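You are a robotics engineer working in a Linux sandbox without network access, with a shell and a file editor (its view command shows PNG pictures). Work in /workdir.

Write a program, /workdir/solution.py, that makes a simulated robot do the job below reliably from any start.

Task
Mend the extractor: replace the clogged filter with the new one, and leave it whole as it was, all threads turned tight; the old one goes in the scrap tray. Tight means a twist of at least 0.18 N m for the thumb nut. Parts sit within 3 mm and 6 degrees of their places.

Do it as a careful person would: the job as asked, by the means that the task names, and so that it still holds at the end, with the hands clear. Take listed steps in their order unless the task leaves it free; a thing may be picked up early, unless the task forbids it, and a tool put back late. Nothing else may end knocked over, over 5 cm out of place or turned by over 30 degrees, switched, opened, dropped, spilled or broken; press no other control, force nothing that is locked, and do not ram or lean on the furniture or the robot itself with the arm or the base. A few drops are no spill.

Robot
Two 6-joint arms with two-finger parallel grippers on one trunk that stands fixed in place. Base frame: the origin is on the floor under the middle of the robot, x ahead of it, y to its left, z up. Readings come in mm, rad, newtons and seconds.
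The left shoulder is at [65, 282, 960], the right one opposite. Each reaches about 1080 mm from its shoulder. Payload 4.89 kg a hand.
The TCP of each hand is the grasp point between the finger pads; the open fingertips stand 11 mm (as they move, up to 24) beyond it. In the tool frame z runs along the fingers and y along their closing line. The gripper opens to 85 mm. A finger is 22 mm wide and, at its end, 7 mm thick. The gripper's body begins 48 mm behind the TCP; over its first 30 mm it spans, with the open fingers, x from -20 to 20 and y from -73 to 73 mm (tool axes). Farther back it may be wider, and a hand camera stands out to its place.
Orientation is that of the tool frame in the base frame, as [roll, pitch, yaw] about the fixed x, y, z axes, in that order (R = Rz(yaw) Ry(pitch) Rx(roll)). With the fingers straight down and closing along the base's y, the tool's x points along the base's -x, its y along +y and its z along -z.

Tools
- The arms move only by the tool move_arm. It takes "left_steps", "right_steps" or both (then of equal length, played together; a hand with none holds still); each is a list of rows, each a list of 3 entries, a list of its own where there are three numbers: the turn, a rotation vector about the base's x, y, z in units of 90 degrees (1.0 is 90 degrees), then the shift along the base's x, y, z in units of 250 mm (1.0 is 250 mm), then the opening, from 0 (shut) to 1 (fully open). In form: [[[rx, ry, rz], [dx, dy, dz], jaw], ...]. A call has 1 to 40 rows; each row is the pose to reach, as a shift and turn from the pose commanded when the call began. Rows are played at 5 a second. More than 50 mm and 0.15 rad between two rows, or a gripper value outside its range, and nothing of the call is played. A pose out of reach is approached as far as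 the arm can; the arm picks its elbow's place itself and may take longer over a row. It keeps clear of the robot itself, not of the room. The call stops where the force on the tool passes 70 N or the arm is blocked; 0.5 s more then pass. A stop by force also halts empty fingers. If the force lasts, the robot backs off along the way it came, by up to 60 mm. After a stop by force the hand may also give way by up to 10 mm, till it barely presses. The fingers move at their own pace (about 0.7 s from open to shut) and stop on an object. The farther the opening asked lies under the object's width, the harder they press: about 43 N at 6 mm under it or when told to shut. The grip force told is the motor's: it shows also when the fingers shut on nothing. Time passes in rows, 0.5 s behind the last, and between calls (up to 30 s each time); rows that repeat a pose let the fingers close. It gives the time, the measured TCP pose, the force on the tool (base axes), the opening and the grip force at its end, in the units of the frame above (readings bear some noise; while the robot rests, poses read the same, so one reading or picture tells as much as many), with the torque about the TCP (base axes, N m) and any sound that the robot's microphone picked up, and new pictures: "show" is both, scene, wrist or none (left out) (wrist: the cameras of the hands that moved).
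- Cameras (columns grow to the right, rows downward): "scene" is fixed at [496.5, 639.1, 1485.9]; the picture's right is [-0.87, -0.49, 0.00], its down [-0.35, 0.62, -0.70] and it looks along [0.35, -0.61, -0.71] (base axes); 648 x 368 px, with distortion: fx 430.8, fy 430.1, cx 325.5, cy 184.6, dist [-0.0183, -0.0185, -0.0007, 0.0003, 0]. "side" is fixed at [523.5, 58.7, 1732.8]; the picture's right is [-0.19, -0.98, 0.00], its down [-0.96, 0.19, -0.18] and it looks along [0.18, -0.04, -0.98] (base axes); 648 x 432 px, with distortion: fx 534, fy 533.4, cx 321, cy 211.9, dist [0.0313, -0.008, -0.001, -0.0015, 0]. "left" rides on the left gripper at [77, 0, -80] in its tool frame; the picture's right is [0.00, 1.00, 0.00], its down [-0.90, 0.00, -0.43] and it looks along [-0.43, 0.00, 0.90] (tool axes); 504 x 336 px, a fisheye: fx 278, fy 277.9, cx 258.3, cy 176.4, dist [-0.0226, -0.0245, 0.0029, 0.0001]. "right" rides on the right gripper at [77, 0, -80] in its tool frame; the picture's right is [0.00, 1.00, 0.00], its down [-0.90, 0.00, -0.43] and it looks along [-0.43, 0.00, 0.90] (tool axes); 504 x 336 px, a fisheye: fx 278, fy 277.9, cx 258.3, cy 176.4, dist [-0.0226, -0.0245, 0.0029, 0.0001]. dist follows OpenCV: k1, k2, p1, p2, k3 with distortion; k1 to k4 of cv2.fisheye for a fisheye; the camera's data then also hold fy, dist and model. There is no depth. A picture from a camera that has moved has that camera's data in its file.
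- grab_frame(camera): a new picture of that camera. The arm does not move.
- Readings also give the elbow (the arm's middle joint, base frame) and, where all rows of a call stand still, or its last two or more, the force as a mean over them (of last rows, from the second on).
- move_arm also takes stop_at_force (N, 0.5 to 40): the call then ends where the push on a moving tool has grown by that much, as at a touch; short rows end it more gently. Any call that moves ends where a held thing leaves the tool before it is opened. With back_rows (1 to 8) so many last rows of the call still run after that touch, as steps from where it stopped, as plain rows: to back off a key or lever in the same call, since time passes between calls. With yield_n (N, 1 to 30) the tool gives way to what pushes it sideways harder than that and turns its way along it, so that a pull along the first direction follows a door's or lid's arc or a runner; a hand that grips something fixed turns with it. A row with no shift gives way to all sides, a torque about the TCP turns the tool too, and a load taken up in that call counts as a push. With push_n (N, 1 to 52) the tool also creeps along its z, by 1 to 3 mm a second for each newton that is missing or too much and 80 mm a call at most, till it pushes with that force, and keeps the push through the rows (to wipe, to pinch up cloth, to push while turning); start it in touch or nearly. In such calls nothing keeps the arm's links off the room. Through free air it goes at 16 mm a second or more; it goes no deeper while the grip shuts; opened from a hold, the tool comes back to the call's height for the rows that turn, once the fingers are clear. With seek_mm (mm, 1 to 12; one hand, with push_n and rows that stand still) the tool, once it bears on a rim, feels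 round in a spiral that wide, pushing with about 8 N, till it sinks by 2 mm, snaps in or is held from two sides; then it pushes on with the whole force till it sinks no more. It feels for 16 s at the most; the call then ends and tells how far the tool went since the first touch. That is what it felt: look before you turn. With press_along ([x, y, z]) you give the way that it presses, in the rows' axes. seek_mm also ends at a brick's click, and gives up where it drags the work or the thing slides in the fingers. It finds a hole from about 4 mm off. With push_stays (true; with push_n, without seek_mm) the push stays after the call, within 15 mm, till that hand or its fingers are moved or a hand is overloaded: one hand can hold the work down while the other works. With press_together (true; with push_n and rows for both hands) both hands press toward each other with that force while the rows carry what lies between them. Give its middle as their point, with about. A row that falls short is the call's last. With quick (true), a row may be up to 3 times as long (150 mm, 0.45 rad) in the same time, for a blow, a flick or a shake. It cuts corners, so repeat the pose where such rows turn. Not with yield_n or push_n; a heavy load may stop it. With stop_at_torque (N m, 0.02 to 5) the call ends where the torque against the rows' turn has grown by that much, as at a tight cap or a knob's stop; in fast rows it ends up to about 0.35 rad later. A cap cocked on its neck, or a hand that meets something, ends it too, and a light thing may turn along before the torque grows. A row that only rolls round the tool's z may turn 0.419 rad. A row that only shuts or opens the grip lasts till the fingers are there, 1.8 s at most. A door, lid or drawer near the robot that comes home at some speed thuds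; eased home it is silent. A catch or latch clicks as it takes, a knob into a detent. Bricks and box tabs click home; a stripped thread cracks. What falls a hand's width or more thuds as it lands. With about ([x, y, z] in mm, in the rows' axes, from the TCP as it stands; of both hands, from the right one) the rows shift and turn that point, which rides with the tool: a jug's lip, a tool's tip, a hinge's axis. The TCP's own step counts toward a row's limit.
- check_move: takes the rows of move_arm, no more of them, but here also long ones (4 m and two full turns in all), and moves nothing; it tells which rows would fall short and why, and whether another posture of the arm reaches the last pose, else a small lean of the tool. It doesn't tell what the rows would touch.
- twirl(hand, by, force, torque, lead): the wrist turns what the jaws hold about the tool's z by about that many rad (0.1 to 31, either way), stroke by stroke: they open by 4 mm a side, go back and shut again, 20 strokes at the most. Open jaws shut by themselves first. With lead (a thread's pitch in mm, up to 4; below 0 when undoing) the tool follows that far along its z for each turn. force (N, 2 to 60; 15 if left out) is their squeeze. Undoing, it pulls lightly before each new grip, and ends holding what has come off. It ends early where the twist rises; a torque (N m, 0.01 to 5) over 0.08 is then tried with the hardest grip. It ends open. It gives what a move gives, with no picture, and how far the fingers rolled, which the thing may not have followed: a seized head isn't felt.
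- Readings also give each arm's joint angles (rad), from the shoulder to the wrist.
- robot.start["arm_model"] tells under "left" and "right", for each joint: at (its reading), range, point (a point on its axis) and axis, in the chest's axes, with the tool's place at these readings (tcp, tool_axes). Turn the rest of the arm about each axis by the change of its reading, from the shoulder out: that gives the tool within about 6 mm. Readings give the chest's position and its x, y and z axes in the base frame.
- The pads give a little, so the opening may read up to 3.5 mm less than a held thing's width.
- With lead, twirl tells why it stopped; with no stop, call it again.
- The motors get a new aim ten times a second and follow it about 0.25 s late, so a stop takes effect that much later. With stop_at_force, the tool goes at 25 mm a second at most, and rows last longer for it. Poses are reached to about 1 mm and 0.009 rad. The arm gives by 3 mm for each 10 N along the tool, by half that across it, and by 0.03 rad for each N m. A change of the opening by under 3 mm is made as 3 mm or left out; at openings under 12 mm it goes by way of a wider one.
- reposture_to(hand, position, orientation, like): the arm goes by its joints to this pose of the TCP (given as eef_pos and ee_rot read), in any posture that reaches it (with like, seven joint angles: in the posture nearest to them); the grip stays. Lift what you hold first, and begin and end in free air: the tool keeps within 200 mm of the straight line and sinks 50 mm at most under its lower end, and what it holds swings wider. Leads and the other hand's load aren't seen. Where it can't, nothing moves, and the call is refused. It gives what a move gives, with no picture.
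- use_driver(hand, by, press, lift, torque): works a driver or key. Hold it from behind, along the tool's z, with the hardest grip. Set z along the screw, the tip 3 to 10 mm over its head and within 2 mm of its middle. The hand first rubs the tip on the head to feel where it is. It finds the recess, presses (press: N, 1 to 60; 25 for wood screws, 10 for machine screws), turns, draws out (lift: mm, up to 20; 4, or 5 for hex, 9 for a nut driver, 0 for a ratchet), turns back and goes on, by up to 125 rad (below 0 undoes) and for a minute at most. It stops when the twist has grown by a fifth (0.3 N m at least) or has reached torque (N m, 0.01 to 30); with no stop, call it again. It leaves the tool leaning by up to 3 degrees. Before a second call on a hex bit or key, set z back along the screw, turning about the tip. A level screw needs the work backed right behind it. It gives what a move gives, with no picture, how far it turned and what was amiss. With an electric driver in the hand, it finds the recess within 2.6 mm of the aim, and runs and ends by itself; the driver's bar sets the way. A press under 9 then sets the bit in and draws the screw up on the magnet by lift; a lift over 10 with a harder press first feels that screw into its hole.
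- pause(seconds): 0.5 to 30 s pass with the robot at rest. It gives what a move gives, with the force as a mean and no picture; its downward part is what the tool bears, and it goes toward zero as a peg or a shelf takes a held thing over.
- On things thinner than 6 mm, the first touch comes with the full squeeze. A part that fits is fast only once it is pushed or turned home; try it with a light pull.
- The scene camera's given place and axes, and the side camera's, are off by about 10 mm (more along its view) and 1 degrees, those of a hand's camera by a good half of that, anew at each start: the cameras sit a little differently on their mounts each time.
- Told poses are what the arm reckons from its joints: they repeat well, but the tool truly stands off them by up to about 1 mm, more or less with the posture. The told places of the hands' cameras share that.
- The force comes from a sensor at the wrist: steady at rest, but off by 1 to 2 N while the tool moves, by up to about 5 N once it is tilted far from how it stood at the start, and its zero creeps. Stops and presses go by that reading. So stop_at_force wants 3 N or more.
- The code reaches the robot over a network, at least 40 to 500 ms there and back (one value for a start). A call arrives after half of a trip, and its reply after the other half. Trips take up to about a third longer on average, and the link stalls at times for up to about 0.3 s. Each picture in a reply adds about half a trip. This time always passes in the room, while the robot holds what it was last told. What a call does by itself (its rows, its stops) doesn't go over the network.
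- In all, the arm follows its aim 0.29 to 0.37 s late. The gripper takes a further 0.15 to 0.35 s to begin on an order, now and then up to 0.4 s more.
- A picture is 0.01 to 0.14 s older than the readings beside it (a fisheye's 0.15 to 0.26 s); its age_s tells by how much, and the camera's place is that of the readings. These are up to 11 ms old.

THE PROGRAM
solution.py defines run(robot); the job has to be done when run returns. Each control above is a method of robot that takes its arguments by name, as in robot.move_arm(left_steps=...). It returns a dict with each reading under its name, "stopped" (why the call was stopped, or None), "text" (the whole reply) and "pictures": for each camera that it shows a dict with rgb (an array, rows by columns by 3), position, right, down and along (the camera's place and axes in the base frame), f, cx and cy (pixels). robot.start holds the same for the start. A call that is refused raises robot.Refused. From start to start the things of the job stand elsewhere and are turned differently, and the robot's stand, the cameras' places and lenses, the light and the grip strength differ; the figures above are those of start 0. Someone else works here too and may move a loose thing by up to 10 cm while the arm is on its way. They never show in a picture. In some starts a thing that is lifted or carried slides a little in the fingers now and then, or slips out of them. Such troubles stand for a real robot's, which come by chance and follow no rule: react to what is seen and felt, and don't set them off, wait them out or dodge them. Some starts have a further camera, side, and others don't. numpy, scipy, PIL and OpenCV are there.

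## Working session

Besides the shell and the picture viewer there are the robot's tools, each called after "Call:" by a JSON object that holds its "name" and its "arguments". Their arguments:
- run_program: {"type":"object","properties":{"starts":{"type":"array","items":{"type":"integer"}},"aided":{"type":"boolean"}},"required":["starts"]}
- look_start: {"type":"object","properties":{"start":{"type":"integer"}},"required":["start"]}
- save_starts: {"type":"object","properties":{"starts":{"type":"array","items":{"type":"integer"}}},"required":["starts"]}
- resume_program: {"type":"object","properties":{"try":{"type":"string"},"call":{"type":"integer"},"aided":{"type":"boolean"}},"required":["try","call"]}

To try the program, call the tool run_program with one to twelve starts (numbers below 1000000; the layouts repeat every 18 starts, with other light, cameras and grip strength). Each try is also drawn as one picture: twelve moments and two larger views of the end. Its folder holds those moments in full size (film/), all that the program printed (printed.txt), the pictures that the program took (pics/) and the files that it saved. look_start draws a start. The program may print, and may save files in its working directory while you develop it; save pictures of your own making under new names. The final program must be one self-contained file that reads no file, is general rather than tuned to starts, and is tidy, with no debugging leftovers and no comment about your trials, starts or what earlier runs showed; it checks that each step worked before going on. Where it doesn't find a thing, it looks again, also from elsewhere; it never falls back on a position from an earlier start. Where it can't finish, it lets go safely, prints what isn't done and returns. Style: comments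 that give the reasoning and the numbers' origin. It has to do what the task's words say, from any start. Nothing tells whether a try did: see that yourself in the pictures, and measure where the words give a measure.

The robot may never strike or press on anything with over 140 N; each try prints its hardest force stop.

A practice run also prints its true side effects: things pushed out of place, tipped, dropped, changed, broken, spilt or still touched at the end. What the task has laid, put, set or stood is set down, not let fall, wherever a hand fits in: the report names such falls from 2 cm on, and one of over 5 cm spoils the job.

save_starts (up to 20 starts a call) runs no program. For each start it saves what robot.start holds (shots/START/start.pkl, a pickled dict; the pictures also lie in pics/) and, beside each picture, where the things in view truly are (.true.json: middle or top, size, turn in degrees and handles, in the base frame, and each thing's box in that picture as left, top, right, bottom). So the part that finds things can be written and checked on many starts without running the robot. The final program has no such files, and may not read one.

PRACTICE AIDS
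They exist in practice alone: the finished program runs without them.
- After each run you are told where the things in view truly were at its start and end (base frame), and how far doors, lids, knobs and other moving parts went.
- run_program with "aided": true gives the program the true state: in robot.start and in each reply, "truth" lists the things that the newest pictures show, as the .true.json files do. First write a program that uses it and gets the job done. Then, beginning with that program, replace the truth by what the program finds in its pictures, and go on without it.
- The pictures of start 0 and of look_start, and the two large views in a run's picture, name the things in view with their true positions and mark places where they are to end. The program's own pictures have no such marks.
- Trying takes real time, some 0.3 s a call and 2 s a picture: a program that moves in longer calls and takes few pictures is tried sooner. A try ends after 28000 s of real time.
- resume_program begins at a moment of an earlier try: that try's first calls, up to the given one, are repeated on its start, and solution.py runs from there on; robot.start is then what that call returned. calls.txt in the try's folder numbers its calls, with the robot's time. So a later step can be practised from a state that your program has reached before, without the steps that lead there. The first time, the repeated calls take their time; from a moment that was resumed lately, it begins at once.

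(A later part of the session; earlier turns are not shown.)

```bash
                matches.append((scores[cell], frame @ pose(x, y, 0, turn)))
                cv2.circle(scores, (int(cell[1]), int(cell[0])), rim, -1.0, -1)
    best = []
    for score, T in sorted(matches, key=lambda match: -match[0]):
        if score > part.least and all(apart(T, other) > part.radius for other in best):
            best.append(T)
    return best[:count]


class Edges:
    """The steepest colour steps within span mm of the edges of a part at pose T."""

    def __init__(self, view, part, T, span):
        points, normals = apply(T, part.points), part.normals @ T[:3, :3].T
        # A side wall that faces the camera smears the step, so such edges are left out.
        sight = view.camera[:3, 3] - points
        smear = part.wall * np.sum(sight * normals, 1) / np.abs(sight @ T[:3, 2])
        use = (smear < 0.4) & view.shows(points + span * normals)
        use &= view.shows(points - span * normals)

        at = view.pixels(points)
        tangent = view.pixels(points + np.cross(T[:3, 2], normals)) - at
        tangent /= np.linalg.norm(tangent, axis=1, keepdims=True) + 1e-9
        across = tangent[:, ::-1] * [1, -1]
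        per_mm = np.sum((view.pixels(points + normals) - at) * across, 1)
        across *= np.sign(per_mm)[:, None]
        limit = np.clip(span * np.abs(per_mm), 1.5, 10.0)

        offsets = np.arange(-12.0, 12.1, 0.5)
        line = at[:, None] + offsets[:, None] * across[:, None]
        image = view.linear @ part.mix
        level = np.mean([sample(image, line + k * tangent[:, None]) for k in (-1, 0, 1)], 0)
        slope = (level[:, :-4] + level[:, 1:-3] - level[:, 3:-1] - level[:, 4:]) / 3
        offsets = offsets[2:-2]
        peak = np.where(np.abs(offsets) <= limit[:, None], slope, -np.inf).argmax(1)
        before, top, after = (slope[np.arange(len(at)), peak + k] for k in (-1, 0, 1))
        good = use & (top > part.contrast) & (top >= before) & (top >= after)
        # The vertex of the parabola through the three slopes around the peak.
        shift = offsets[peak] + 0.25 * (after - before) / np.maximum(2 * top - before - after, 1e-6)

        self.view, self.sought = view, max(use.sum(), 0.25 * len(use))
        self.points, self.across = part.points[good], across[good]
        self.found = (at + shift[:, None] * across)[good]

    def errors(self, T, camera=None):
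        """How far, in pixels, the steps lie from the edges of the part at pose T."""
        return np.sum((self.view.pixels(apply(T, self.points), camera) - self.found)
                      * self.across, 1)


def solve(residuals, start):
    """Least squares in which edges over half a pixel off count less and less."""
    return start + least_squares(lambda step: residuals(start + step), np.zeros(len(start)),
                                 loss="cauchy", f_scale=0.5, max_nfev=25).x


def refine(view, part, start, slack):
    """Fits a part's pose to its edges, or gives None if under 80 % of them then agree.

    slack tells how far each of the six freedoms is likely to be off. A seventh unknown is
    the glow, in pixels, by which bright faces look wider than they are.
    """
    scale, x, T = np.append(slack, 0.3), np.zeros(7), start
    for span in (3.0, 1.5, 1.0):
        edges = Edges(view, part, T, span)

        def residuals(x):
            *six, glow = x * scale
            return np.append(edges.errors(start @ nudge(six)) + glow, 0.3 * x)

        x = solve(residuals, x)
        T = start @ nudge((x * scale)[:6])
    return T if np.sum(np.abs(edges.errors(T)) < 1) > 0.8 * edges.sought else None


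def tint(view, part, T):
    """How much redder than blue the part's face is, taken a little inside its edges."""
    points = apply(T, part.points * [0.85, 0.85, 1])
    red, _, blue = np.median(sample(view.rgb, view.pixels(points[view.shows(points)])[None])[0], 0)
    return (red - blue) / (red + blue + 1)


def detect(view, part, frames, reach, spread=180.0, count=1, slack=(5, 5, 5, 3, 3, 3)):
    """The poses, best first, at which the picture shows the part near the frames."""
    fits = (refine(view, part, T, slack)
            for T in search(view, part, frames, reach, part.turns(spread), count))
    return [T for T in fits if T is not None and part.tint[0] < tint(view, part, T) < part.tint[1]]


def along_pleats(view, T):
    """A filter's pose, turned by a quarter if need be, so that its pleats run along x."""
    grid = plane_grid(T @ pose(z=NEW_FILTER.top), (44, 44), 0.5)
    medium = view.shows(grid) & (np.linalg.norm(grid - grid.mean((0, 1)), axis=-1) > 28)
    flat = cv2.GaussianBlur(sample(view.rgb[..., 1], view.pixels(grid)), (0, 0), 1.0)
    along_x, along_y = (np.abs(slope)[medium].mean() for slope in np.gradient(flat))
    return T if along_x < along_y else T @ pose(yaw=90)


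# ---------------------------------------------------------------------------- one arm

class Hand:
    """An arm with its gripper and camera."""

    def __init__(self, robot, name):
        self.robot, self.name, self.reading = robot, name, robot.start
        self.side = 1 if name == "left" else -1
        self.shoulder = np.add(robot.start["arm_model"][name]["point"][0],
                               robot.start["chest position"])
        self.rest = fingers_down(560, 400 * self.side, 1060)  # out of the other arm's way
        self.jaw = 85.0
        self.mount = np.eye(4)  # the camera in the tool frame, as specified
        self.mount[:3, :3] = np.array([[0, 1, 0], [-0.9026, 0, -0.4305], [-0.4305, 0, 0.9026]]).T
        self.mount[:3, 3] = 77, 0, -80
        self.rim = None   # the extractor's pose, as this arm reckons it; x runs along the studs
        self.part = None  # what is held,
        self.hold = None  # its pose in the tool frame,
        self.home = None  # and a place where it can be put down

    @property
    def tool(self):
        T = np.eye(4)
        T[:3, :3] = Rotation.from_euler("xyz", self.reading[f"{self.name}_ee_rot"]).as_matrix()
        T[:3, 3] = self.reading[f"{self.name}_eef_pos"]
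        return T

    @property
    def gap(self):
        return self.reading[f"{self.name}_finger_gap"]

    def posture(self, T):
        """For a tool pose: the reach left over, the arm's bearing and the last joint's roll.

        From the arm model: the wrist is 242 behind the TCP, 134 to the inside of the arm's
        plane and 100 beyond the end of the 425 + 392 long arm.
        """
        wrist = apply(T, [0, 0, -242]) - self.shoulder
        bearing = (np.arctan2(wrist[1], wrist[0])
                   + self.side * np.arcsin(134 / max(np.hypot(wrist[0], wrist[1]), 134)))
        normal = np.array([-np.sin(bearing), np.cos(bearing), 0])
        outward = np.cross(T[:3, 2], normal)
        end = wrist - normal * (wrist @ normal) - 100 * outward / np.linalg.norm(outward)
        bearing = np.degrees(bearing)
        return 817 - np.linalg.norm(end), bearing, wrap(yaw_of(T) - bearing, 360)

    def reaches(self, T):
        """With 6 mm to spare for corrections, and 15 degrees short of the roll's stop."""
        spare, _, roll = self.posture(T)
        return spare > 6 and abs(roll) < 160

    def drawn_in(self, T):
        """The pose, moved toward the shoulder until it is in easy reach."""
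        while self.posture(T)[0] < 20:
            inward = self.shoulder[:2] - T[:2, 3]
            T = pose(*(5 * inward / np.linalg.norm(inward))) @ T
        return T

    def play(self, poses, start, touch=None):
        """One move_arm call through the poses; tells whether a touch ended it."""
        rows = []
        for T in poses:
            shift, turn = difference(T, start)
            rows.append([(turn / 90).tolist(), (shift / 250).tolist(), self.jaw / 85])
        options = {"stop_at_force": touch} if touch else {}
        self.reading = self.robot.move_arm(**{f"{self.name}_steps": rows}, **options)
        if self.part and self.gap < self.part.width - 4.5:  # the pads give by 3.5 at most
            name, self.part = self.part.name, None
            raise Miss(f"the {name} slipped out of the fingers")
        if self.reading["stopped"] and not touch:
            raise Miss(f"the {self.name} arm was stopped: {self.reading['stopped']}")
        return bool(self.reading["stopped"])

    def move(self, target, speed=40.0, touch=None):
        """Straight to a pose at speed mm a row; tells whether a touch of so many N ended it."""
        start = self.tool
        # The turn about the vertical goes the way round that avoids the roll's stop.
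        swing = sum(self.posture(target)[1:]) - sum(self.posture(start)[1:])
        shift = target[:3, 3] - start[:3, 3]
        _, tilt = difference(pose(yaw=-swing) @ target, start)
        count = int(max(np.linalg.norm(shift) / speed, (abs(swing) + np.linalg.norm(tilt)) / 8)) + 1
        poses = []
        for share in np.arange(1, count + 1) / count:
            T = pose(yaw=swing * share) @ nudge([0, 0, 0, *(tilt * share)]) @ start
            T[:3, 3] = start[:3, 3] + shift * share
            poses.append(T)
        poses.append(target)  # one row at rest, for the arm follows 0.3 s late
        size = 40 if abs(swing) < 160 else 20  # a rotation vector can't pass half a turn
        for first in range(0, len(poses), size):
            if self.play(poses[first:first + size], poses[first - 1] if first else start, touch):
                return True
        if np.linalg.norm(self.tool[:3, 3] - target[:3, 3]) > 6:
            raise Miss(f"the {self.name} arm fell short")
        return False

    def settle(self, target):
        """The last fraction of a millimetre.

        The joints stick for steps under about 1 mm or 0.5 degrees, so each correction
        comes as one longer step, from 3 mm higher up and a little to the side.
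        """
        aside = target @ nudge([1.5, 1.5, -3, 0.8, 0.8, 1.5])
        for _ in range(5):
            shift, turn = difference(target, self.tool)
            if np.linalg.norm(shift[:2]) < 0.3 and abs(turn[2]) < 0.2 and abs(shift[2]) < 0.8:
                return
            self.play([aside, aside, target, target], self.tool)

    def travel(self, target, level, speed=40.0):
        """Up to the level, across, and down to the target."""
        start = self.tool
        if start[2, 3] < level - 2:
            self.move(raised(start, level - start[2, 3]), speed / 2)
        self.move(raised(target, max(0.0, level - target[2, 3])), speed)
        if target[2, 3] < level:
            self.move(target, speed / 2)

    def set_jaw(self, opening):
        self.jaw = opening
        self.play([self.tool] * 3, self.tool)

    def let_go(self):
        opening, self.part = self.part.width + 14, None
        self.set_jaw(opening)

    def twirl(self, by, force, torque):
        """Turns a nut by up to so many rad; gives why it stopped, or an empty text."""
        self.reading = self.robot.twirl(hand=self.name, by=by, force=force, torque=torque,
                                        lead=float(np.sign(by)) * PITCH)
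        self.jaw = self.gap
        return self.reading["stopped"] or ""

    def look(self):
        picture = self.robot.grab_frame(camera=self.name)["pictures"][self.name]
        return View(picture, self.tool, self.mount, self.gap)

    def check_hold(self):
        """Measures anew how the part sits in the fingers.

        The pads fix it along their closing line and nearly so in roll. It can slide along
        them and swing about that line.
        """
        view, part = self.look(), self.part
        for swings in ([0], [-5, 5, -10, 10, -16, 16, -24, 24]):
            pivot = pose(z=fingertip(0) - 7)  # the middle of the pads' contact
            frames = [view.tool @ pivot @ nudge([0, 0, slide, 0, swing, 0]) @ inv(pivot) @ self.hold
                      for swing in swings for slide in (-3, 0, 3, 6, 9)]
            for T in detect(view, part, frames, 12, spread=12):
                self.hold = inv(view.tool) @ T
                return
        raise Miss(f"the {part.name} isn't to be seen in the fingers")


# ---------------------------------------------------------------------------- the job

# Corners of the gripper's links, body and camera in the tool frame, for clearance checks.
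HAND_HULL = np.array([(x, y, -20) for x in (-15, 15) for y in (-45, 0, 45)]
                     + [(x, y, -48) for x in (-20, 20) for y in (-73, -36, 0, 36, 73)]
                     + [(x, y, -55) for x in (55, 105) for y in (-30, 0, 30)], float)

# Offsets (x, y, height, turn) for a part that catches on an edge; the fits take about 1 mm.
FEEL_AROUND = ([(0, 0, 0, 0)] * 2
               + [(0.9 * x, 0.9 * y, 0, 0) for x, y in ((1, 0), (-1, 0), (0, 1), (0, -1))]
               + [(0, 0, 0, 0.7), (0, 0, 0, -0.7)]
               + [(x, y, 0, 0) for x, y in itertools.product((1.1, -1.1), repeat=2)])


class Job:
    def __init__(self, robot):
        self.hands = [Hand(robot, "left"), Hand(robot, "right")]
        self.rim = pose(z=USUAL_BENCH_Z - BENCH)
        self.places = {}  # where the loose parts were last seen
        self.pleats = 0.0  # their direction in the old filter, from the line of the studs

    @property
    def level(self):
        return self.rim[2, 3] + TRAVEL

    @property
    def bench(self):
        return self.rim[2, 3] + BENCH

    # ---- moving about

    def retire(self, hand):
        if np.linalg.norm(hand.tool[:3, 3] - hand.rest[:3, 3]) > 20:
            hand.travel(hand.rest, self.level)

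    def go(self, hand, target):
        """Takes one hand somewhere, after sending the other out of its way."""
        for other in self.hands:
            if other is not hand:
                self.retire(other)
        hand.travel(target, self.level, 25.0 if hand.part else 40.0)

    def handiest(self, T):
        """The hand with the most reach to spare over a place."""
        return max(self.hands, key=lambda hand: hand.posture(fingers_down(*T[:3, 3]))[0])

    def look_from(self, hand, x, y, z, yaw=0.0, lean=0.0):
        hand.jaw = 85.0
        self.go(hand, hand.drawn_in(fingers_down(x, y, z, yaw, lean)))
        return hand.look()

    def clear_of_housing(self, tool):
        hull = apply(inv(self.rim) @ tool, HAND_HULL)
        inside = np.all(np.abs(hull[:, :2]) < HOUSING + 6, 1) & (hull[:, 2] < GRILLE_TOP + 4)
        return not inside.any()

    # ---- finding the extractor

    def find_extractor(self):
        """Two nuts with the grille between them; their spacing in the picture gives the height."""
        plane = USUAL_BENCH_Z - BENCH + GRILLE_TOP
        for x, y in ((720, 0), (720, 220), (720, -220), (600, 0), (820, 120), (820, -120)):
            hand = self.handiest(pose(x, y, plane))
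            view = self.look_from(hand, x, y, plane + 180)
            eye = view.camera[:3, 3]
            nuts = search(view, NUT, [pose(x + 80, y, plane)], 330, [0], count=10)
            for pair in itertools.combinations(nuts, 2):
                a, b = (apply(nut, [0, 0, NUT.top]) for nut in pair)
                scale = 2 * STUD / np.linalg.norm(a - b)
                if not 0.7 < scale < 1.3:
                    continue
                middle = eye + scale * ((a + b) / 2 - eye) - [0, 0, NUT.top + GRILLE_TOP]
                guess = pose(*middle, np.degrees(np.arctan2(*(a - b)[1::-1])) % 180)
                for T in detect(view, GRILLE, [raised(guess, h) for h in (-6, 0, 6)], 8, spread=3):
                    self.rim = pose(*T[:3, 3], yaw_of(T))
                    return
        raise Stuck("the extractor isn't to be seen")

    def calibrate(self, hand):
        """Fits the camera's mount and the extractor's pose to several views of the grille.

        Rolling the tool reveals the camera's place across the tool's axis, leaning it the
        place along that axis, and shifting it the camera's own roll.
        """
        x, y, z = self.rim[:3, 3]
        sights = []
        for dx, dy, dz, yaw, lean in ((0, 0, 100, 0, 0), (0, 65, 70, -85, 0), (-40, 0, 70, 0, 28),
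                                      (0, 65, 70, 0, 0), (0, -65, 70, 0, 0), (-20, 0, 80, 0, -12),
                                      (0, -65, 70, 85, 0)):
            view = self.look_from(hand, x + dx, y + dy, z + dz, yaw, lean)
            frames = [raised(self.rim, h) for h in range(-21, 22, 3)]
            sights += [Edges(view, GRILLE, T, 1.0) for T in detect(view, GRILLE, frames, 25, spread=3)]
        if len(sights) < 6:
            raise Miss(f"the {hand.name} camera saw the grille in only {len(sights)} views")

        def unpack(x):
            return hand.mount @ nudge(x[:6]), self.rim @ pose(*x[6:10])

        def residuals(x):  # x[10] is the glow; the mount is told to about 8 mm and 1 degree
            mount, rim = unpack(x)
            return np.concatenate([edges.errors(rim, edges.view.tool @ mount) + x[10]
                                   for edges in sights] + [x[:6] / [8, 8, 8, 1, 1, 1]])

        x = solve(residuals, least_squares(residuals, np.zeros(11)).x)
        if np.median(np.abs(residuals(x))) > 0.6:  # pixels; a sound fit leaves about 0.2
            raise Miss(f"the {hand.name} camera's views don't agree")
        hand.mount, hand.rim = unpack(x)
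        self.rim = hand.rim

    def survey(self):
        self.find_extractor()
        for hand in sorted(self.hands, key=lambda hand: hand is not self.handiest(self.rim)):
            self.persist(self.calibrate, hand)

    # ---- finding loose parts and room for them

    def sightings(self, view, part, near, reach, heights):
        """The parts of a kind that the view shows, nearest first, lying on anything level."""
        frames = [pose(*near[:2, 3], height, yaw_of(near)) for height in heights]
        found = detect(view, part, frames, reach, count=4 if part is NUT else 2)
        if part is NUT:
            # Nuts on the studs aren't loose, and those beyond the extractor are the leaflet's.
            found = [T for T in found if not self.on_stud(T) and T[0, 3] < self.rim[0, 3] + 120]
        return sorted(found, key=lambda T: apart(T, near))

    def on_stud(self, T):
        x, y, z = apply(inv(self.rim), T[:3, 3])
        return np.hypot(abs(x) - STUD, y) < 8 and z > -10

    def find(self, part, near):
        """Looks for a part where it was last, then all over the bench from several sides."""
        x, y, z = near[:3, 3]
        heights = self.bench + np.arange(0.0, 101.0, 10.0)
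        view = self.look_from(self.handiest(near), x, y, max(z + 140, self.level))
        for T in (self.sightings(view, part, near, 130, [z])
                  or self.sightings(view, part, near, 160, heights)):
            return T, view
        for dx, dy, yaw in ((-110, 0, 0), (-60, 200, -30), (-60, -200, 30), (30, 120, -90),
                            (30, -120, 90), (-60, 330, 0), (-60, -330, 0)):
            over = pose(dx, dy) @ self.rim
            view = self.look_from(self.handiest(over), *over[:2, 3], self.level + 70, yaw)
            for T in self.sightings(view, part, over, 250, heights):
                return T, view
        raise Stuck(f"the {part.name} isn't to be seen")

    def room_on_bench(self, hand):
        """Looks for bare bench; gives a function that allots places on it."""
        x, y, z = self.rim[:3, 3]
        view = self.look_from(hand, x - 130, y, z + 200)
        step = 3.0
        grid = plane_grid(self.rim @ pose(z=BENCH), (420, 260), step)
        red, _, blue = np.moveaxis(sample(cv2.blur(view.rgb, (3, 3)), view.pixels(grid)), -1, 0)
        bare = view.shows(grid) & (blue - red > 0.17 * (blue + red))  # grey gives under 0.1
        # The grille is blue too: rule out what is seen through the plane of its top.
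        eye = view.camera[:3, 3]
        through = apply(inv(self.rim), eye + (grid - eye) * (eye[2] - z) / (eye[2] - self.bench))
        bare &= np.any(np.abs(through[..., :2]) > HOUSING + 5, -1)
        bare = bare.astype(np.uint8)

        def allot(half, margin, near, usable):
            """The nearest usable place of that half size, with up to margin mm around it."""
            size = 2 * np.ceil(np.array(half) / step).astype(int) + 1
            fits = cv2.erode(bare, np.ones(size, np.uint8), borderValue=0)
            spare = cv2.distanceTransform(fits, cv2.DIST_L2, 3) * step
            cost = np.linalg.norm(grid - near[:3, 3], axis=-1) - 12 * np.minimum(spare, margin)
            for i, j in np.argwhere(fits)[np.argsort(cost[fits > 0])][::5]:
                place = pose(*grid[i, j], yaw_of(self.rim))
                if usable(place):
                    di, dj = size // 2 + 3
                    bare[max(i - di, 0):i + di + 1, max(j - dj, 0):j + dj + 1] = 0
                    return place
            raise Stuck("there is no room on the bench")

        return allot

    def parking(self, hand, stud=None):
        """A place for the grille or, leaving that one free, for the nut of a stud."""
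        allot = self.room_on_bench(hand)
        place = allot((78, 65), 14, self.rim, lambda T: self.plan(GRILLE, self.rim, [T]))
        if stud is not None:  # the room of the open fingers, well away from the bench's edge
            place = allot((32, 32), 30, stud, lambda T: self.plan(NUT, T, [stud], [hand]))
        return place

    # ---- gripping, carrying and putting down

    def plan(self, part, start, goals, hands=None):
        """The easiest (hand, grip, goal) that takes a part from start to one of the goals.

        A grip is the tool's pose in the part's frame. Leaning it adds reach, but a nut has
        to be held on the tool's axis. The grille's handle is flat; the others are round.
        """
        options = []
        for hand, lean, yaw, goal in itertools.product(
                hands or self.hands, [0] if part is NUT else range(0, 31, 5),
                (0, 180) if part is GRILLE else range(0, 360, 15), goals):
            # The lower corner of the 22 mm wide fingertips stays 1.5 mm over the floor.
            tips = part.floor + 1.5 + 11 * np.sin(np.radians(lean))
            grip = fingers_down(0, 0, tips, yaw, lean) @ pose(z=-fingertip(0))
            ends = [start @ grip, goal @ grip]
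            if all(hand.reaches(T) and hand.reaches(raised(T, max(self.level - T[2, 3], 0)))
                   and self.clear_of_housing(T) for T in ends):
                spare, _, roll = np.array([hand.posture(T) for T in ends]).T
                cost = 8 * lean + 0.2 * np.abs(roll).sum() - min(spare.min(), 60)
                options.append((cost, hand, grip, goal))
        return min(options, key=lambda option: option[0])[1:] if options else None

    def pick(self, part, T, goals, hands=None):
        """Grips a part that was seen at T; gives the hand and the goal that suits its grip."""
        plan = self.plan(part, T, goals, hands)
        if not plan:
            raise Miss(f"the {part.name} is out of reach")
        hand, grip, goal = plan
        hover = part.height - part.floor + 12
        hand.jaw = part.width + 18
        self.go(hand, raised(T @ grip, max(self.level - (T @ grip)[2, 3], hover)))
        # Two more looks on the way down, for someone may have moved it meanwhile.
        for height in (hover + 30, hover):
            T = self.confirm(hand, part, T)
            hand.move(raised(T @ grip, height), 25)
        if part is not OLD_FILTER or T[2, 3] < self.bench + 20:  # from low down the rim hides it
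            T = self.confirm(hand, part, T)
        hand.settle(raised(T @ grip, hover))
        if hand.move(T @ grip, 3.0, TOUCH):
            if hand.tool[2, 3] > (T @ grip)[2, 3] + 5:
                raise Miss(f"the fingers met something on their way to the {part.name}")
            hand.move(raised(hand.tool, 2.5))
        hand.set_jaw(0.0)
        if abs(hand.gap - part.width) > 3.5:
            hand.set_jaw(part.width + 18)
            raise Miss(f"the fingers didn't get hold of the {part.name}")
        hand.part, hand.hold, hand.home = part, inv(hand.tool) @ T, T
        return hand, goal

    def confirm(self, hand, part, T):
        """A closer look at a part that should be at T."""
        slack = (5, 5, 5, 3, 3, 3)
        if abs(T[2, 3] - self.bench) < (8 if part is NUT else 2.5) and tilt_of(T) < 15:
            T = pose(*T[:2, 3], self.bench, yaw_of(T))
            slack = (5, 5, 0.1, 0.01, 0.01, 3) if part is NUT else slack
        for fit in detect(hand.look(), part, [raised(T, h) for h in (0,)], 14, 6, slack=slack):
            return fit
        raise Miss(f"the {part.name} is no longer where it was seen")

    def put(self, hand, goal, depth=0.0):
        """Carries the held part over its goal, lowers it by touch and lets go.

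        depth is how far it has to slide down into a close fit.
        """
        part = hand.part
        target = goal @ inv(hand.hold)
        self.go(hand, raised(target, max(self.level - target[2, 3], depth + 12)))
        for offset in FEEL_AROUND if depth else FEEL_AROUND[:2]:
            hand.check_hold()
            target = goal @ pose(*offset) @ inv(hand.hold)
            hand.move(raised(target, depth + 10), 15)
            if depth:
                hand.check_hold()
                target = goal @ pose(*offset) @ inv(hand.hold)
                hand.move(raised(target, depth + 3), 8)
                hand.settle(raised(target, depth + 3))
            touched = hand.move(raised(target, -6), 1.5, TOUCH)
            # A nut that has caught on the stud's chamfer stands 3.5 mm high or more.
            if touched and hand.tool[2, 3] - target[2, 3] < (2.2 if depth else 4):
                hand.let_go()
                return
            hand.move(raised(target, depth + 14), 8)
        raise Miss(f"the {part.name} doesn't go down into its place")

    def put_aside(self, hand):
        """Lowers whatever is held at its home until it touches, and lets go."""
        target = hand.home @ inv(hand.hold)
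        target = target if hand.reaches(target) else hand.drawn_in(target)
        self.go(hand, raised(target, max(self.level - target[2, 3], 0)))
        hand.move(raised(target, -10), 3.0, TOUCH)
        hand.let_go()

    def recover(self):
        """Leaves both hands empty and lifted."""
        for hand in self.hands:
            try:
                if hand.part:
                    self.put_aside(hand)
            except Miss as miss:
                print(f"  {miss}")
            if not hand.part and hand.tool[2, 3] < self.level - 2:
                hand.set_jaw(max(hand.jaw, hand.gap + 10, 20.0) if hand.gap < 70 else 85.0)
                hand.move(hand.drawn_in(raised(hand.tool, self.level - hand.tool[2, 3])), 15)

    def persist(self, attempt, *arguments):
        for _ in range(5):
            try:
                return attempt(*arguments)
            except Miss as miss:
                print(f"  {miss}; trying again")
                self.recover()
        raise Stuck("five attempts failed")

    def lies_at(self, hand, part, goal, tolerance):
        """Looks whether a part that has been let go lies at its goal; gives its pose."""
        x, y, z = goal[:3, 3]
        view = self.look_from(hand, x, y, max(z + 110, self.level))
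        for T in detect(view, part, [goal], 14, 6):
            error = inv(goal) @ T
            if np.linalg.norm(error[:3, 3]) < tolerance and tilt_of(error) < 2.5:
                return T
        raise Miss(f"the {part.name} doesn't lie in its place")

    # ---- the thumb nuts

    def stud(self, end, hand=None, height=GRILLE_TOP):
        return (hand.rim if hand else self.rim) @ pose(end * STUD, 0, height)

    def nut_height(self, hand, end):
        """How far over the grille the nut on a stud stands; None if there is none."""
        seat = self.stud(end, hand)
        self.go(hand, fingers_down(*seat[:2, 3], self.level))
        frames = [raised(seat, h) for h in (0, 4, 8, 12)]
        # The stud fixes its place, so the slanting view tells its height.
        for T in search(view := hand.look(), NUT, frames, 1, [0]):
            fit = refine(view, NUT, pose(*seat[:2, 3], T[2, 3]), (0.1, 0.1, 5, 0.01, 0.01, 0.01))
            if fit is not None:
                return fit[2, 3] - seat[2, 3]
        return None

    def straddle(self, hand, end, height, yaw=None):
        """Stands the open fingers upright around the stud, their tips height over the grille."""
        seat = self.stud(end, hand)
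        target = fingers_down(*seat[:2, 3], seat[2, 3] + fingertip(0) + height,
                              yaw_of(hand.tool) if yaw is None else yaw)
        if not hand.reaches(target):  # twirl may have left the roll near its stop
            target = target @ pose(yaw=20 * np.sign(hand.posture(target)[2]))
        if hand.move(target, 3.0, TOUCH):
            raise Miss("the fingers met something on their way around the thumb nut")
        hand.settle(target)

    def feel_grille(self, hand, end):
        """Corrects the calibrated heights by a touch of the fingertips beside a nut."""
        seat = self.stud(end, hand)
        self.straddle(hand, end, 4.0)
        if hand.move(raised(hand.tool, -11), 0.8, TOUCH):
            error = hand.tool[2, 3] - fingertip(hand.gap) - seat[2, 3]
            hand.mount = pose(z=-error) @ hand.mount
            self.rim = hand.rim = raised(hand.rim, error)
        hand.move(raised(hand.tool, 5))

    def unscrew(self, hand, end, height):
        """Turns the nut, which stands so high, off its stud and ends holding it."""
        seat = self.stud(end, hand)
        for _ in range(8):  # a call gives two turns or more, and the thread has seven
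            self.straddle(hand, end, height + 1.5)
            stop = hand.twirl(-31, 40, 1.0)
            if hand.gap < NUT.width + 3:
                hand.part, hand.jaw = NUT, 0.0
                hand.hold = inv(hand.tool) @ pose(*apply(hand.tool, [0, 0, 26]), yaw_of(hand.tool))
                if not hand.move(raised(hand.tool, 14), 3.0, 10):
                    return
                hand.let_go()  # the thread still holds it
            elif stop:
                raise Miss(f"the thumb nut doesn't turn: {stop}")
            height = min(hand.tool[2, 3] - fingertip(0) - 1.5 - seat[2, 3], THREAD_START - GRILLE_TOP)
        raise Miss("the thumb nut doesn't come off")

    def take_off_nut(self, end):
        hand = self.handiest(self.stud(end))
        place = self.parking(hand, self.stud(end))
        hand.jaw = NUT.width + 14
        height = self.nut_height(hand, end)
        if height is not None:
            if height < 2:
                self.feel_grille(hand, end)
                height = 0.0
            hand.home = place
            self.unscrew(hand, end, height)
        else:  # it has slipped out of the fingers
            T, _ = self.find(NUT, self.stud(end))
            if T[2, 3] < self.bench + 8:
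                self.places[end] = T
                return
            hand, _ = self.pick(NUT, T, [place])
            hand.home = place
        self.put(hand, pose(*place[:3, 3], yaw_of(hand.tool @ hand.hold) - yaw_of(hand.tool)))
        self.places[end] = place

    def fit_nut(self, end):
        hand = self.handiest(self.stud(end))
        hand.jaw = NUT.width + 14
        if self.nut_height(hand, end) is None:
            T, _ = self.find(NUT, self.places[end])
            rest = self.stud(end, hand, THREAD_START)
            goals = [rest @ pose(yaw=turn) for turn in range(0, 360, 30)]
            _, goal = self.pick(NUT, T, goals, [hand])
            self.put(hand, goal, STUD_TIP - THREAD_START)
        for _ in range(6):  # a call gives two turns or more, and six are needed
            # From 4.5 mm up the tips can follow the thread for a call and not rub the grille.
            self.straddle(hand, end, 4.5)
            if "torque" in hand.twirl(31, 20, TIGHT):
                break
        else:
            raise Miss("the thumb nut doesn't tighten")
        height = self.nut_height(hand, end)
        if height is None or height > 1.5:  # tight too soon: it has been started askew
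            hand.home = self.places[end]
            self.unscrew(hand, end, height or 0.0)
            raise Miss("the thumb nut has jammed before it reached the grille")

    # ---- the grille and the filters

    def take_off_grille(self):
        if GRILLE not in self.places:
            self.places[GRILLE] = self.parking(self.handiest(self.rim))
        place = self.places[GRILLE]
        T, _ = self.find(GRILLE, self.rim)
        if T[2, 3] > self.bench + 3:  # else it has slipped out of the fingers onto the bench
            hand, _ = self.pick(GRILLE, T, [place])
            hand.home = place
            if hand.move(raised(hand.tool, STUD_TIP + 4), 4.0, 15):
                hand.let_go()
                raise Miss("the grille doesn't lift off")
            self.put(hand, place)
            T = self.lies_at(hand, GRILLE, place, 10)
        self.places[GRILLE] = T

    def scrap_old_filter(self):
        tray, _ = self.find(TRAY, self.places.get(TRAY, self.rim @ pose(z=BENCH)))
        self.places[TRAY] = tray = pose(*tray[:2, 3], self.bench, yaw_of(tray))
        T, view = self.find(OLD_FILTER, self.rim @ pose(z=WELL_FLOOR))
        floor = raised(tray, TRAY_FLOOR)
        if apart(T, self.rim) < 3 and T[2, 3] < self.rim[2, 3] + WELL_FLOOR + 3:
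            self.pleats = 90 * round((yaw_of(along_pleats(view, T)) - yaw_of(self.rim)) / 90)
        if apart(T, floor) < 25 and T[2, 3] < floor[2, 3] + 3 and tilt_of(T) < 3:
            return
        hand, goal = self.pick(OLD_FILTER, T, [floor @ pose(yaw=turn) for turn in range(0, 360, 90)])
        hand.home = goal
        self.put(hand, goal)
        self.lies_at(hand, OLD_FILTER, goal, 12)

    def fit_new_filter(self):
        T, _ = self.find(NEW_FILTER, self.places.get(NEW_FILTER, self.rim @ pose(z=BENCH)))
        T, view = self.find(NEW_FILTER, T)  # from close by, the pleats show
        self.places[NEW_FILTER] = T = along_pleats(view, T)
        turns = (self.pleats, self.pleats + 180)
        hand, goal = self.pick(NEW_FILTER, T, [self.rim @ pose(0, 0, WELL_FLOOR, t) for t in turns])
        goal = hand.rim @ inv(self.rim) @ goal
        self.put(hand, goal, -WELL_FLOOR)
        self.lies_at(hand, NEW_FILTER, goal, 2.5)

    def fit_grille(self):
        T, _ = self.find(GRILLE, self.places[GRILLE])
        self.places[GRILLE] = T
        # Either way round would fit; this is the way it came off.
        T = T if abs(wrap(yaw_of(T) - yaw_of(self.rim), 360)) < 90 else T @ pose(yaw=180)
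        hand, _ = self.pick(GRILLE, T, [self.rim])
        self.put(hand, hand.rim, STUD_TIP)
        self.lies_at(hand, GRILLE, hand.rim, 2.0)

    def leave(self):
        self.recover()
        for hand in self.hands:
            self.retire(hand)


def run(robot):
    job = Job(robot)
    steps = [("find the extractor", job.survey),
             ("take off the first thumb nut", job.take_off_nut, 1),
             ("take off the second thumb nut", job.take_off_nut, -1),
             ("take off the grille", job.take_off_grille),
             ("put the clogged filter in the scrap tray", job.scrap_old_filter),
             ("fit the new filter", job.fit_new_filter),
             ("fit the grille", job.fit_grille),
             ("fit and tighten the first thumb nut", job.fit_nut, 1),
             ("fit and tighten the second thumb nut", job.fit_nut, -1)]
    try:
        while steps:
            job.persist(*steps[0][1:])
            print(f"done: {steps.pop(0)[0]}")
    except (Stuck, Miss, robot.Refused) as trouble:
        print(f"Stopped, for {trouble}. Not done: " + "; ".join(step[0] for step in steps))
    try:
        job.leave()
    except (Miss, robot.Refused) as trouble:
        print(f"The hands aren't back at rest, for {trouble}")
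E
cat > dev/tail.py <<'E'


# ======================= development tail (not part of the final program)
import pickle as _pk, sys as _sys, traceback as _tb, builtins as _b
_log = open("log.txt", "w"); _views = []; _state = {"t": 0, "truth": None}
def L(*a):
    _b.print(f"[{_state['t']:7.1f}]", *a, file=_log, flush=True)
def print(*a):
    _b.print(f"[{_state['t']:.0f}]", *a); L("##", *a)
np.set_printoptions(precision=2, suppress=True, linewidth=200)
def _f(T): return f"{T[:3,3]} yaw {yaw_of(T):.2f} tilt {tilt_of(T):.1f}"
class _R:
    def __init__(s, r): s._r = r; s.start = r.start; s.Refused = r.Refused
    def __getattr__(s, n):
        def call(**k):
            r = getattr(s._r, n)(**k)
            _state['t'] = r.get('time_s', _state['t']); _state['truth'] = r.get('truth')
            h = k.get('hand') or ('left' if 'left_steps' in k else 'right' if 'right_steps' in k else None)
            if h:
                ex = [x for x in r['text'].split('\n') if not x.startswith(('left_','right_','time_s','chest','left joints','right joints','stopped'))]
                fr = [f.name for f in _tb.extract_stack()[-6:-1] if f.name not in ('play',)]
                L('  ', n[:5], '>'.join(fr[-3:]), h[0], r[h+'_eef_pos'], r[h+'_ee_rot'], 'F', r[h+'_force'], 'Tz', r[h+'_torque'][2], 'gap', r[h+'_finger_gap'], r[h+'_grip_force'], (r['stopped'] or '')[:90], ex or '')
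            return r
        return call
_look = Hand.look
def _look2(self):
    v = _look(self)
    _views.append(dict(t=_state['t'], hand=self.name, pic=v.lens, tool=v.tool, mount=self.mount, gap=v.gap, truth=_state['truth'], rim=self.rim, part=self.part and self.part.name, hold=self.hold, by=_tb.extract_stack()[-2].name))
    v.n = len(_views) - 1
    return v
Hand.look = _look2
_detect = detect
def detect(view, part, *a, **k):
    o = _detect(view, part, *a, **k); tr = _views[view.n]['truth'] or []
    s = ''
    for T in o:
        s += ' | ' + _f(T)
        c = [t for t in tr if part.name in t['name'] and 'centre' in t]
        if c:
            t = min(c, key=lambda t: np.linalg.norm(np.array(t['centre']) - T[:3, 3]))
            s += f" ERR {apply(T,[0,0,t['size'][2]/2]) - t['centre']} {wrap(yaw_of(T)-t['yaw'],90) if part.period else 0:.1f} tilt {t['tilt']}"
    L('DET', view.n, _tb.extract_stack()[-2].name, part.name, s)
    return o
detect = (lambda f: f)(detect)
def _wrap(cls, name, after):
    f = getattr(cls, name)
    def g(self, *a, **k):
        o = f(self, *a, **k); after(self, o, *a); return o
    g.__name__ = name; setattr(cls, name, g)
_wrap(Job, 'calibrate', lambda s, o, h: L('CAL', h.name, _f(h.rim), h.mount[:3, 3]))
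_wrap(Job, 'feel_grille', lambda s, o, h, e: L('FEEL', h.name, _f(h.rim)))
_wrap(Job, 'nut_height', lambda s, o, h, e: L('NUTH', len(_views) - 1, o))
_wrap(Job, 'parking', lambda s, o, *a: L('PARK', len(_views) - 1, _f(o)))
_wrap(Hand, 'check_hold', lambda s, o: L('HOLD', _f(s.hold)))
_run = run
def run(robot):
    try: _run(_R(robot))
    except Exception: L(_tb.format_exc()); raise
    finally: _pk.dump(_views, open('views.pkl', 'wb'))
E
cat > dev/mk.sh <<'E'
cd /workdir; cat dev/sol.py dev/tail.py > solution.py; python3 -m py_compile solution.py && echo ok
E
sh dev/mk.sh; cat > dev/t8.py <<'E'
import sys; sys.path.insert(0,'dev')
from sol import *; import pickle,time
np.set_printoptions(precision=2,suppress=True,linewidth=200)
class R: start=pickle.load(open('shots/0/start.pkl','rb'))
j=Job(R); L,Rr=j.hands
print('short by 17 ->',L.posture(fingers_down(857,-70,810)), Rr.posture(Rr.tool), L.posture(L.tool))
for ex,ey,f in ((857,130,(751,303,87)),(857,-70,(799,148,129)),(857,-20,(830,177,74)),(857,30,(850,242,77)),(807,80,(742,323,-120)),(857,80,(894,344,2))):
    j.rim=pose(ex,ey,820,90); t=time.time()
    def sh(p,s): 
        if not p: return None
        h,g,goal=p; return h.name,round(180-tilt_of(g)),np.round(h.posture(s@g)),np.round(h.posture(goal@g))
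    s=j.rim@pose(z=-30)
    print(ex,ey,'old',sh(j.plan(OLD_FILTER,s,[pose(ex+35,ey-225,744,k) for k in range(0,360,90)]),s))
    s=pose(f[0],f[1],740,f[2]); print('   new',sh(j.plan(NEW_FILTER,s,[j.rim@pose(0,0,-30,k) for k in (0,180)]),s))
    print('   grille',sh(j.plan(GRILLE,j.rim,[pose(ex-122,ey-170,740,90)]),j.rim), [(h:=j.handiest(j.stud(e))).name+str(round(h.posture(fingers_down(*j.stud(e)[:2,3],888))[0])) for e in (1,-1)],round(time.time()-t,1))
E
python3 dev/t8.py
```

```text
ok
short by 17 -> (np.float64(-14.030621225078107), np.float64(-23.34882309843824), np.float64(23.34882309843823)) (np.float64(200.25063782136726), np.float64(3.65439694467375), np.float64(-3.688353494082179)) (np.float64(312.0122058210384), np.float64(2.287930813282672), np.float64(-2.2645915831780314))
857 130 old ('right', 15, array([20., 26.,  4.]), array([99., 11., 19.]))
   new ('left', 0, array([226.,   1.,  -4.]), array([ 71., -11.,  11.]))
   grille ('left', 0, array([ 68., -11., -79.]), array([109., -25., -65.])) ['left80', 'left36'] 1.1
857 -70 old ('right', 0, array([ 49.,  15., -15.]), array([84., -1.,  1.]))
   new ('right', 10, array([39., 29., 10.]), array([ 92.,  16., -16.]))
   grille ('right', 0, array([46., 15., 75.]), array([229.,   4.,  86.])) ['right10', 'right62'] 1.1
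857 -20 old ('right', 0, array([28., 18., -3.]), array([75.,  3., 12.]))
   new ('left', 5, array([141.,  -7., -24.]), array([ 32., -21.,   6.]))
   grille ('right', 0, array([24., 18., 72.]), array([214.,   8.,  82.])) ['left28', 'right44'] 0.9
857 30 old ('right', 5, array([27., 21., -6.]), array([87.,  6.,  9.]))
   new ('left', 0, array([116.,  -3., -10.]), array([ 32., -17.,  17.]))
   grille ('left', 0, array([ 29., -17., -73.]), array([ 49., -31., -59.])) ['left48', 'right24'] 1.2
807 80 old ('right', 0, array([ 21.,  25., -10.]), array([96., 10.,  5.]))
   new ('left', 0, array([238.,   3., -48.]), array([ 99., -15.,   0.]))
   grille ('left', 0, array([ 95., -15., -75.]), array([120., -30., -60.])) ['left112', 'left58'] 1.2
857 80 old ('right', 10, array([24., 24., -9.]), array([95.,  9.,  6.]))
   new ('left', 0, array([88.,  4., 73.]), array([ 53., -14.,  -1.]))
   grille ('left', 0, array([ 50., -14., -76.]), array([ 80., -28., -62.])) ['left65', 'left15'] 0.7
```

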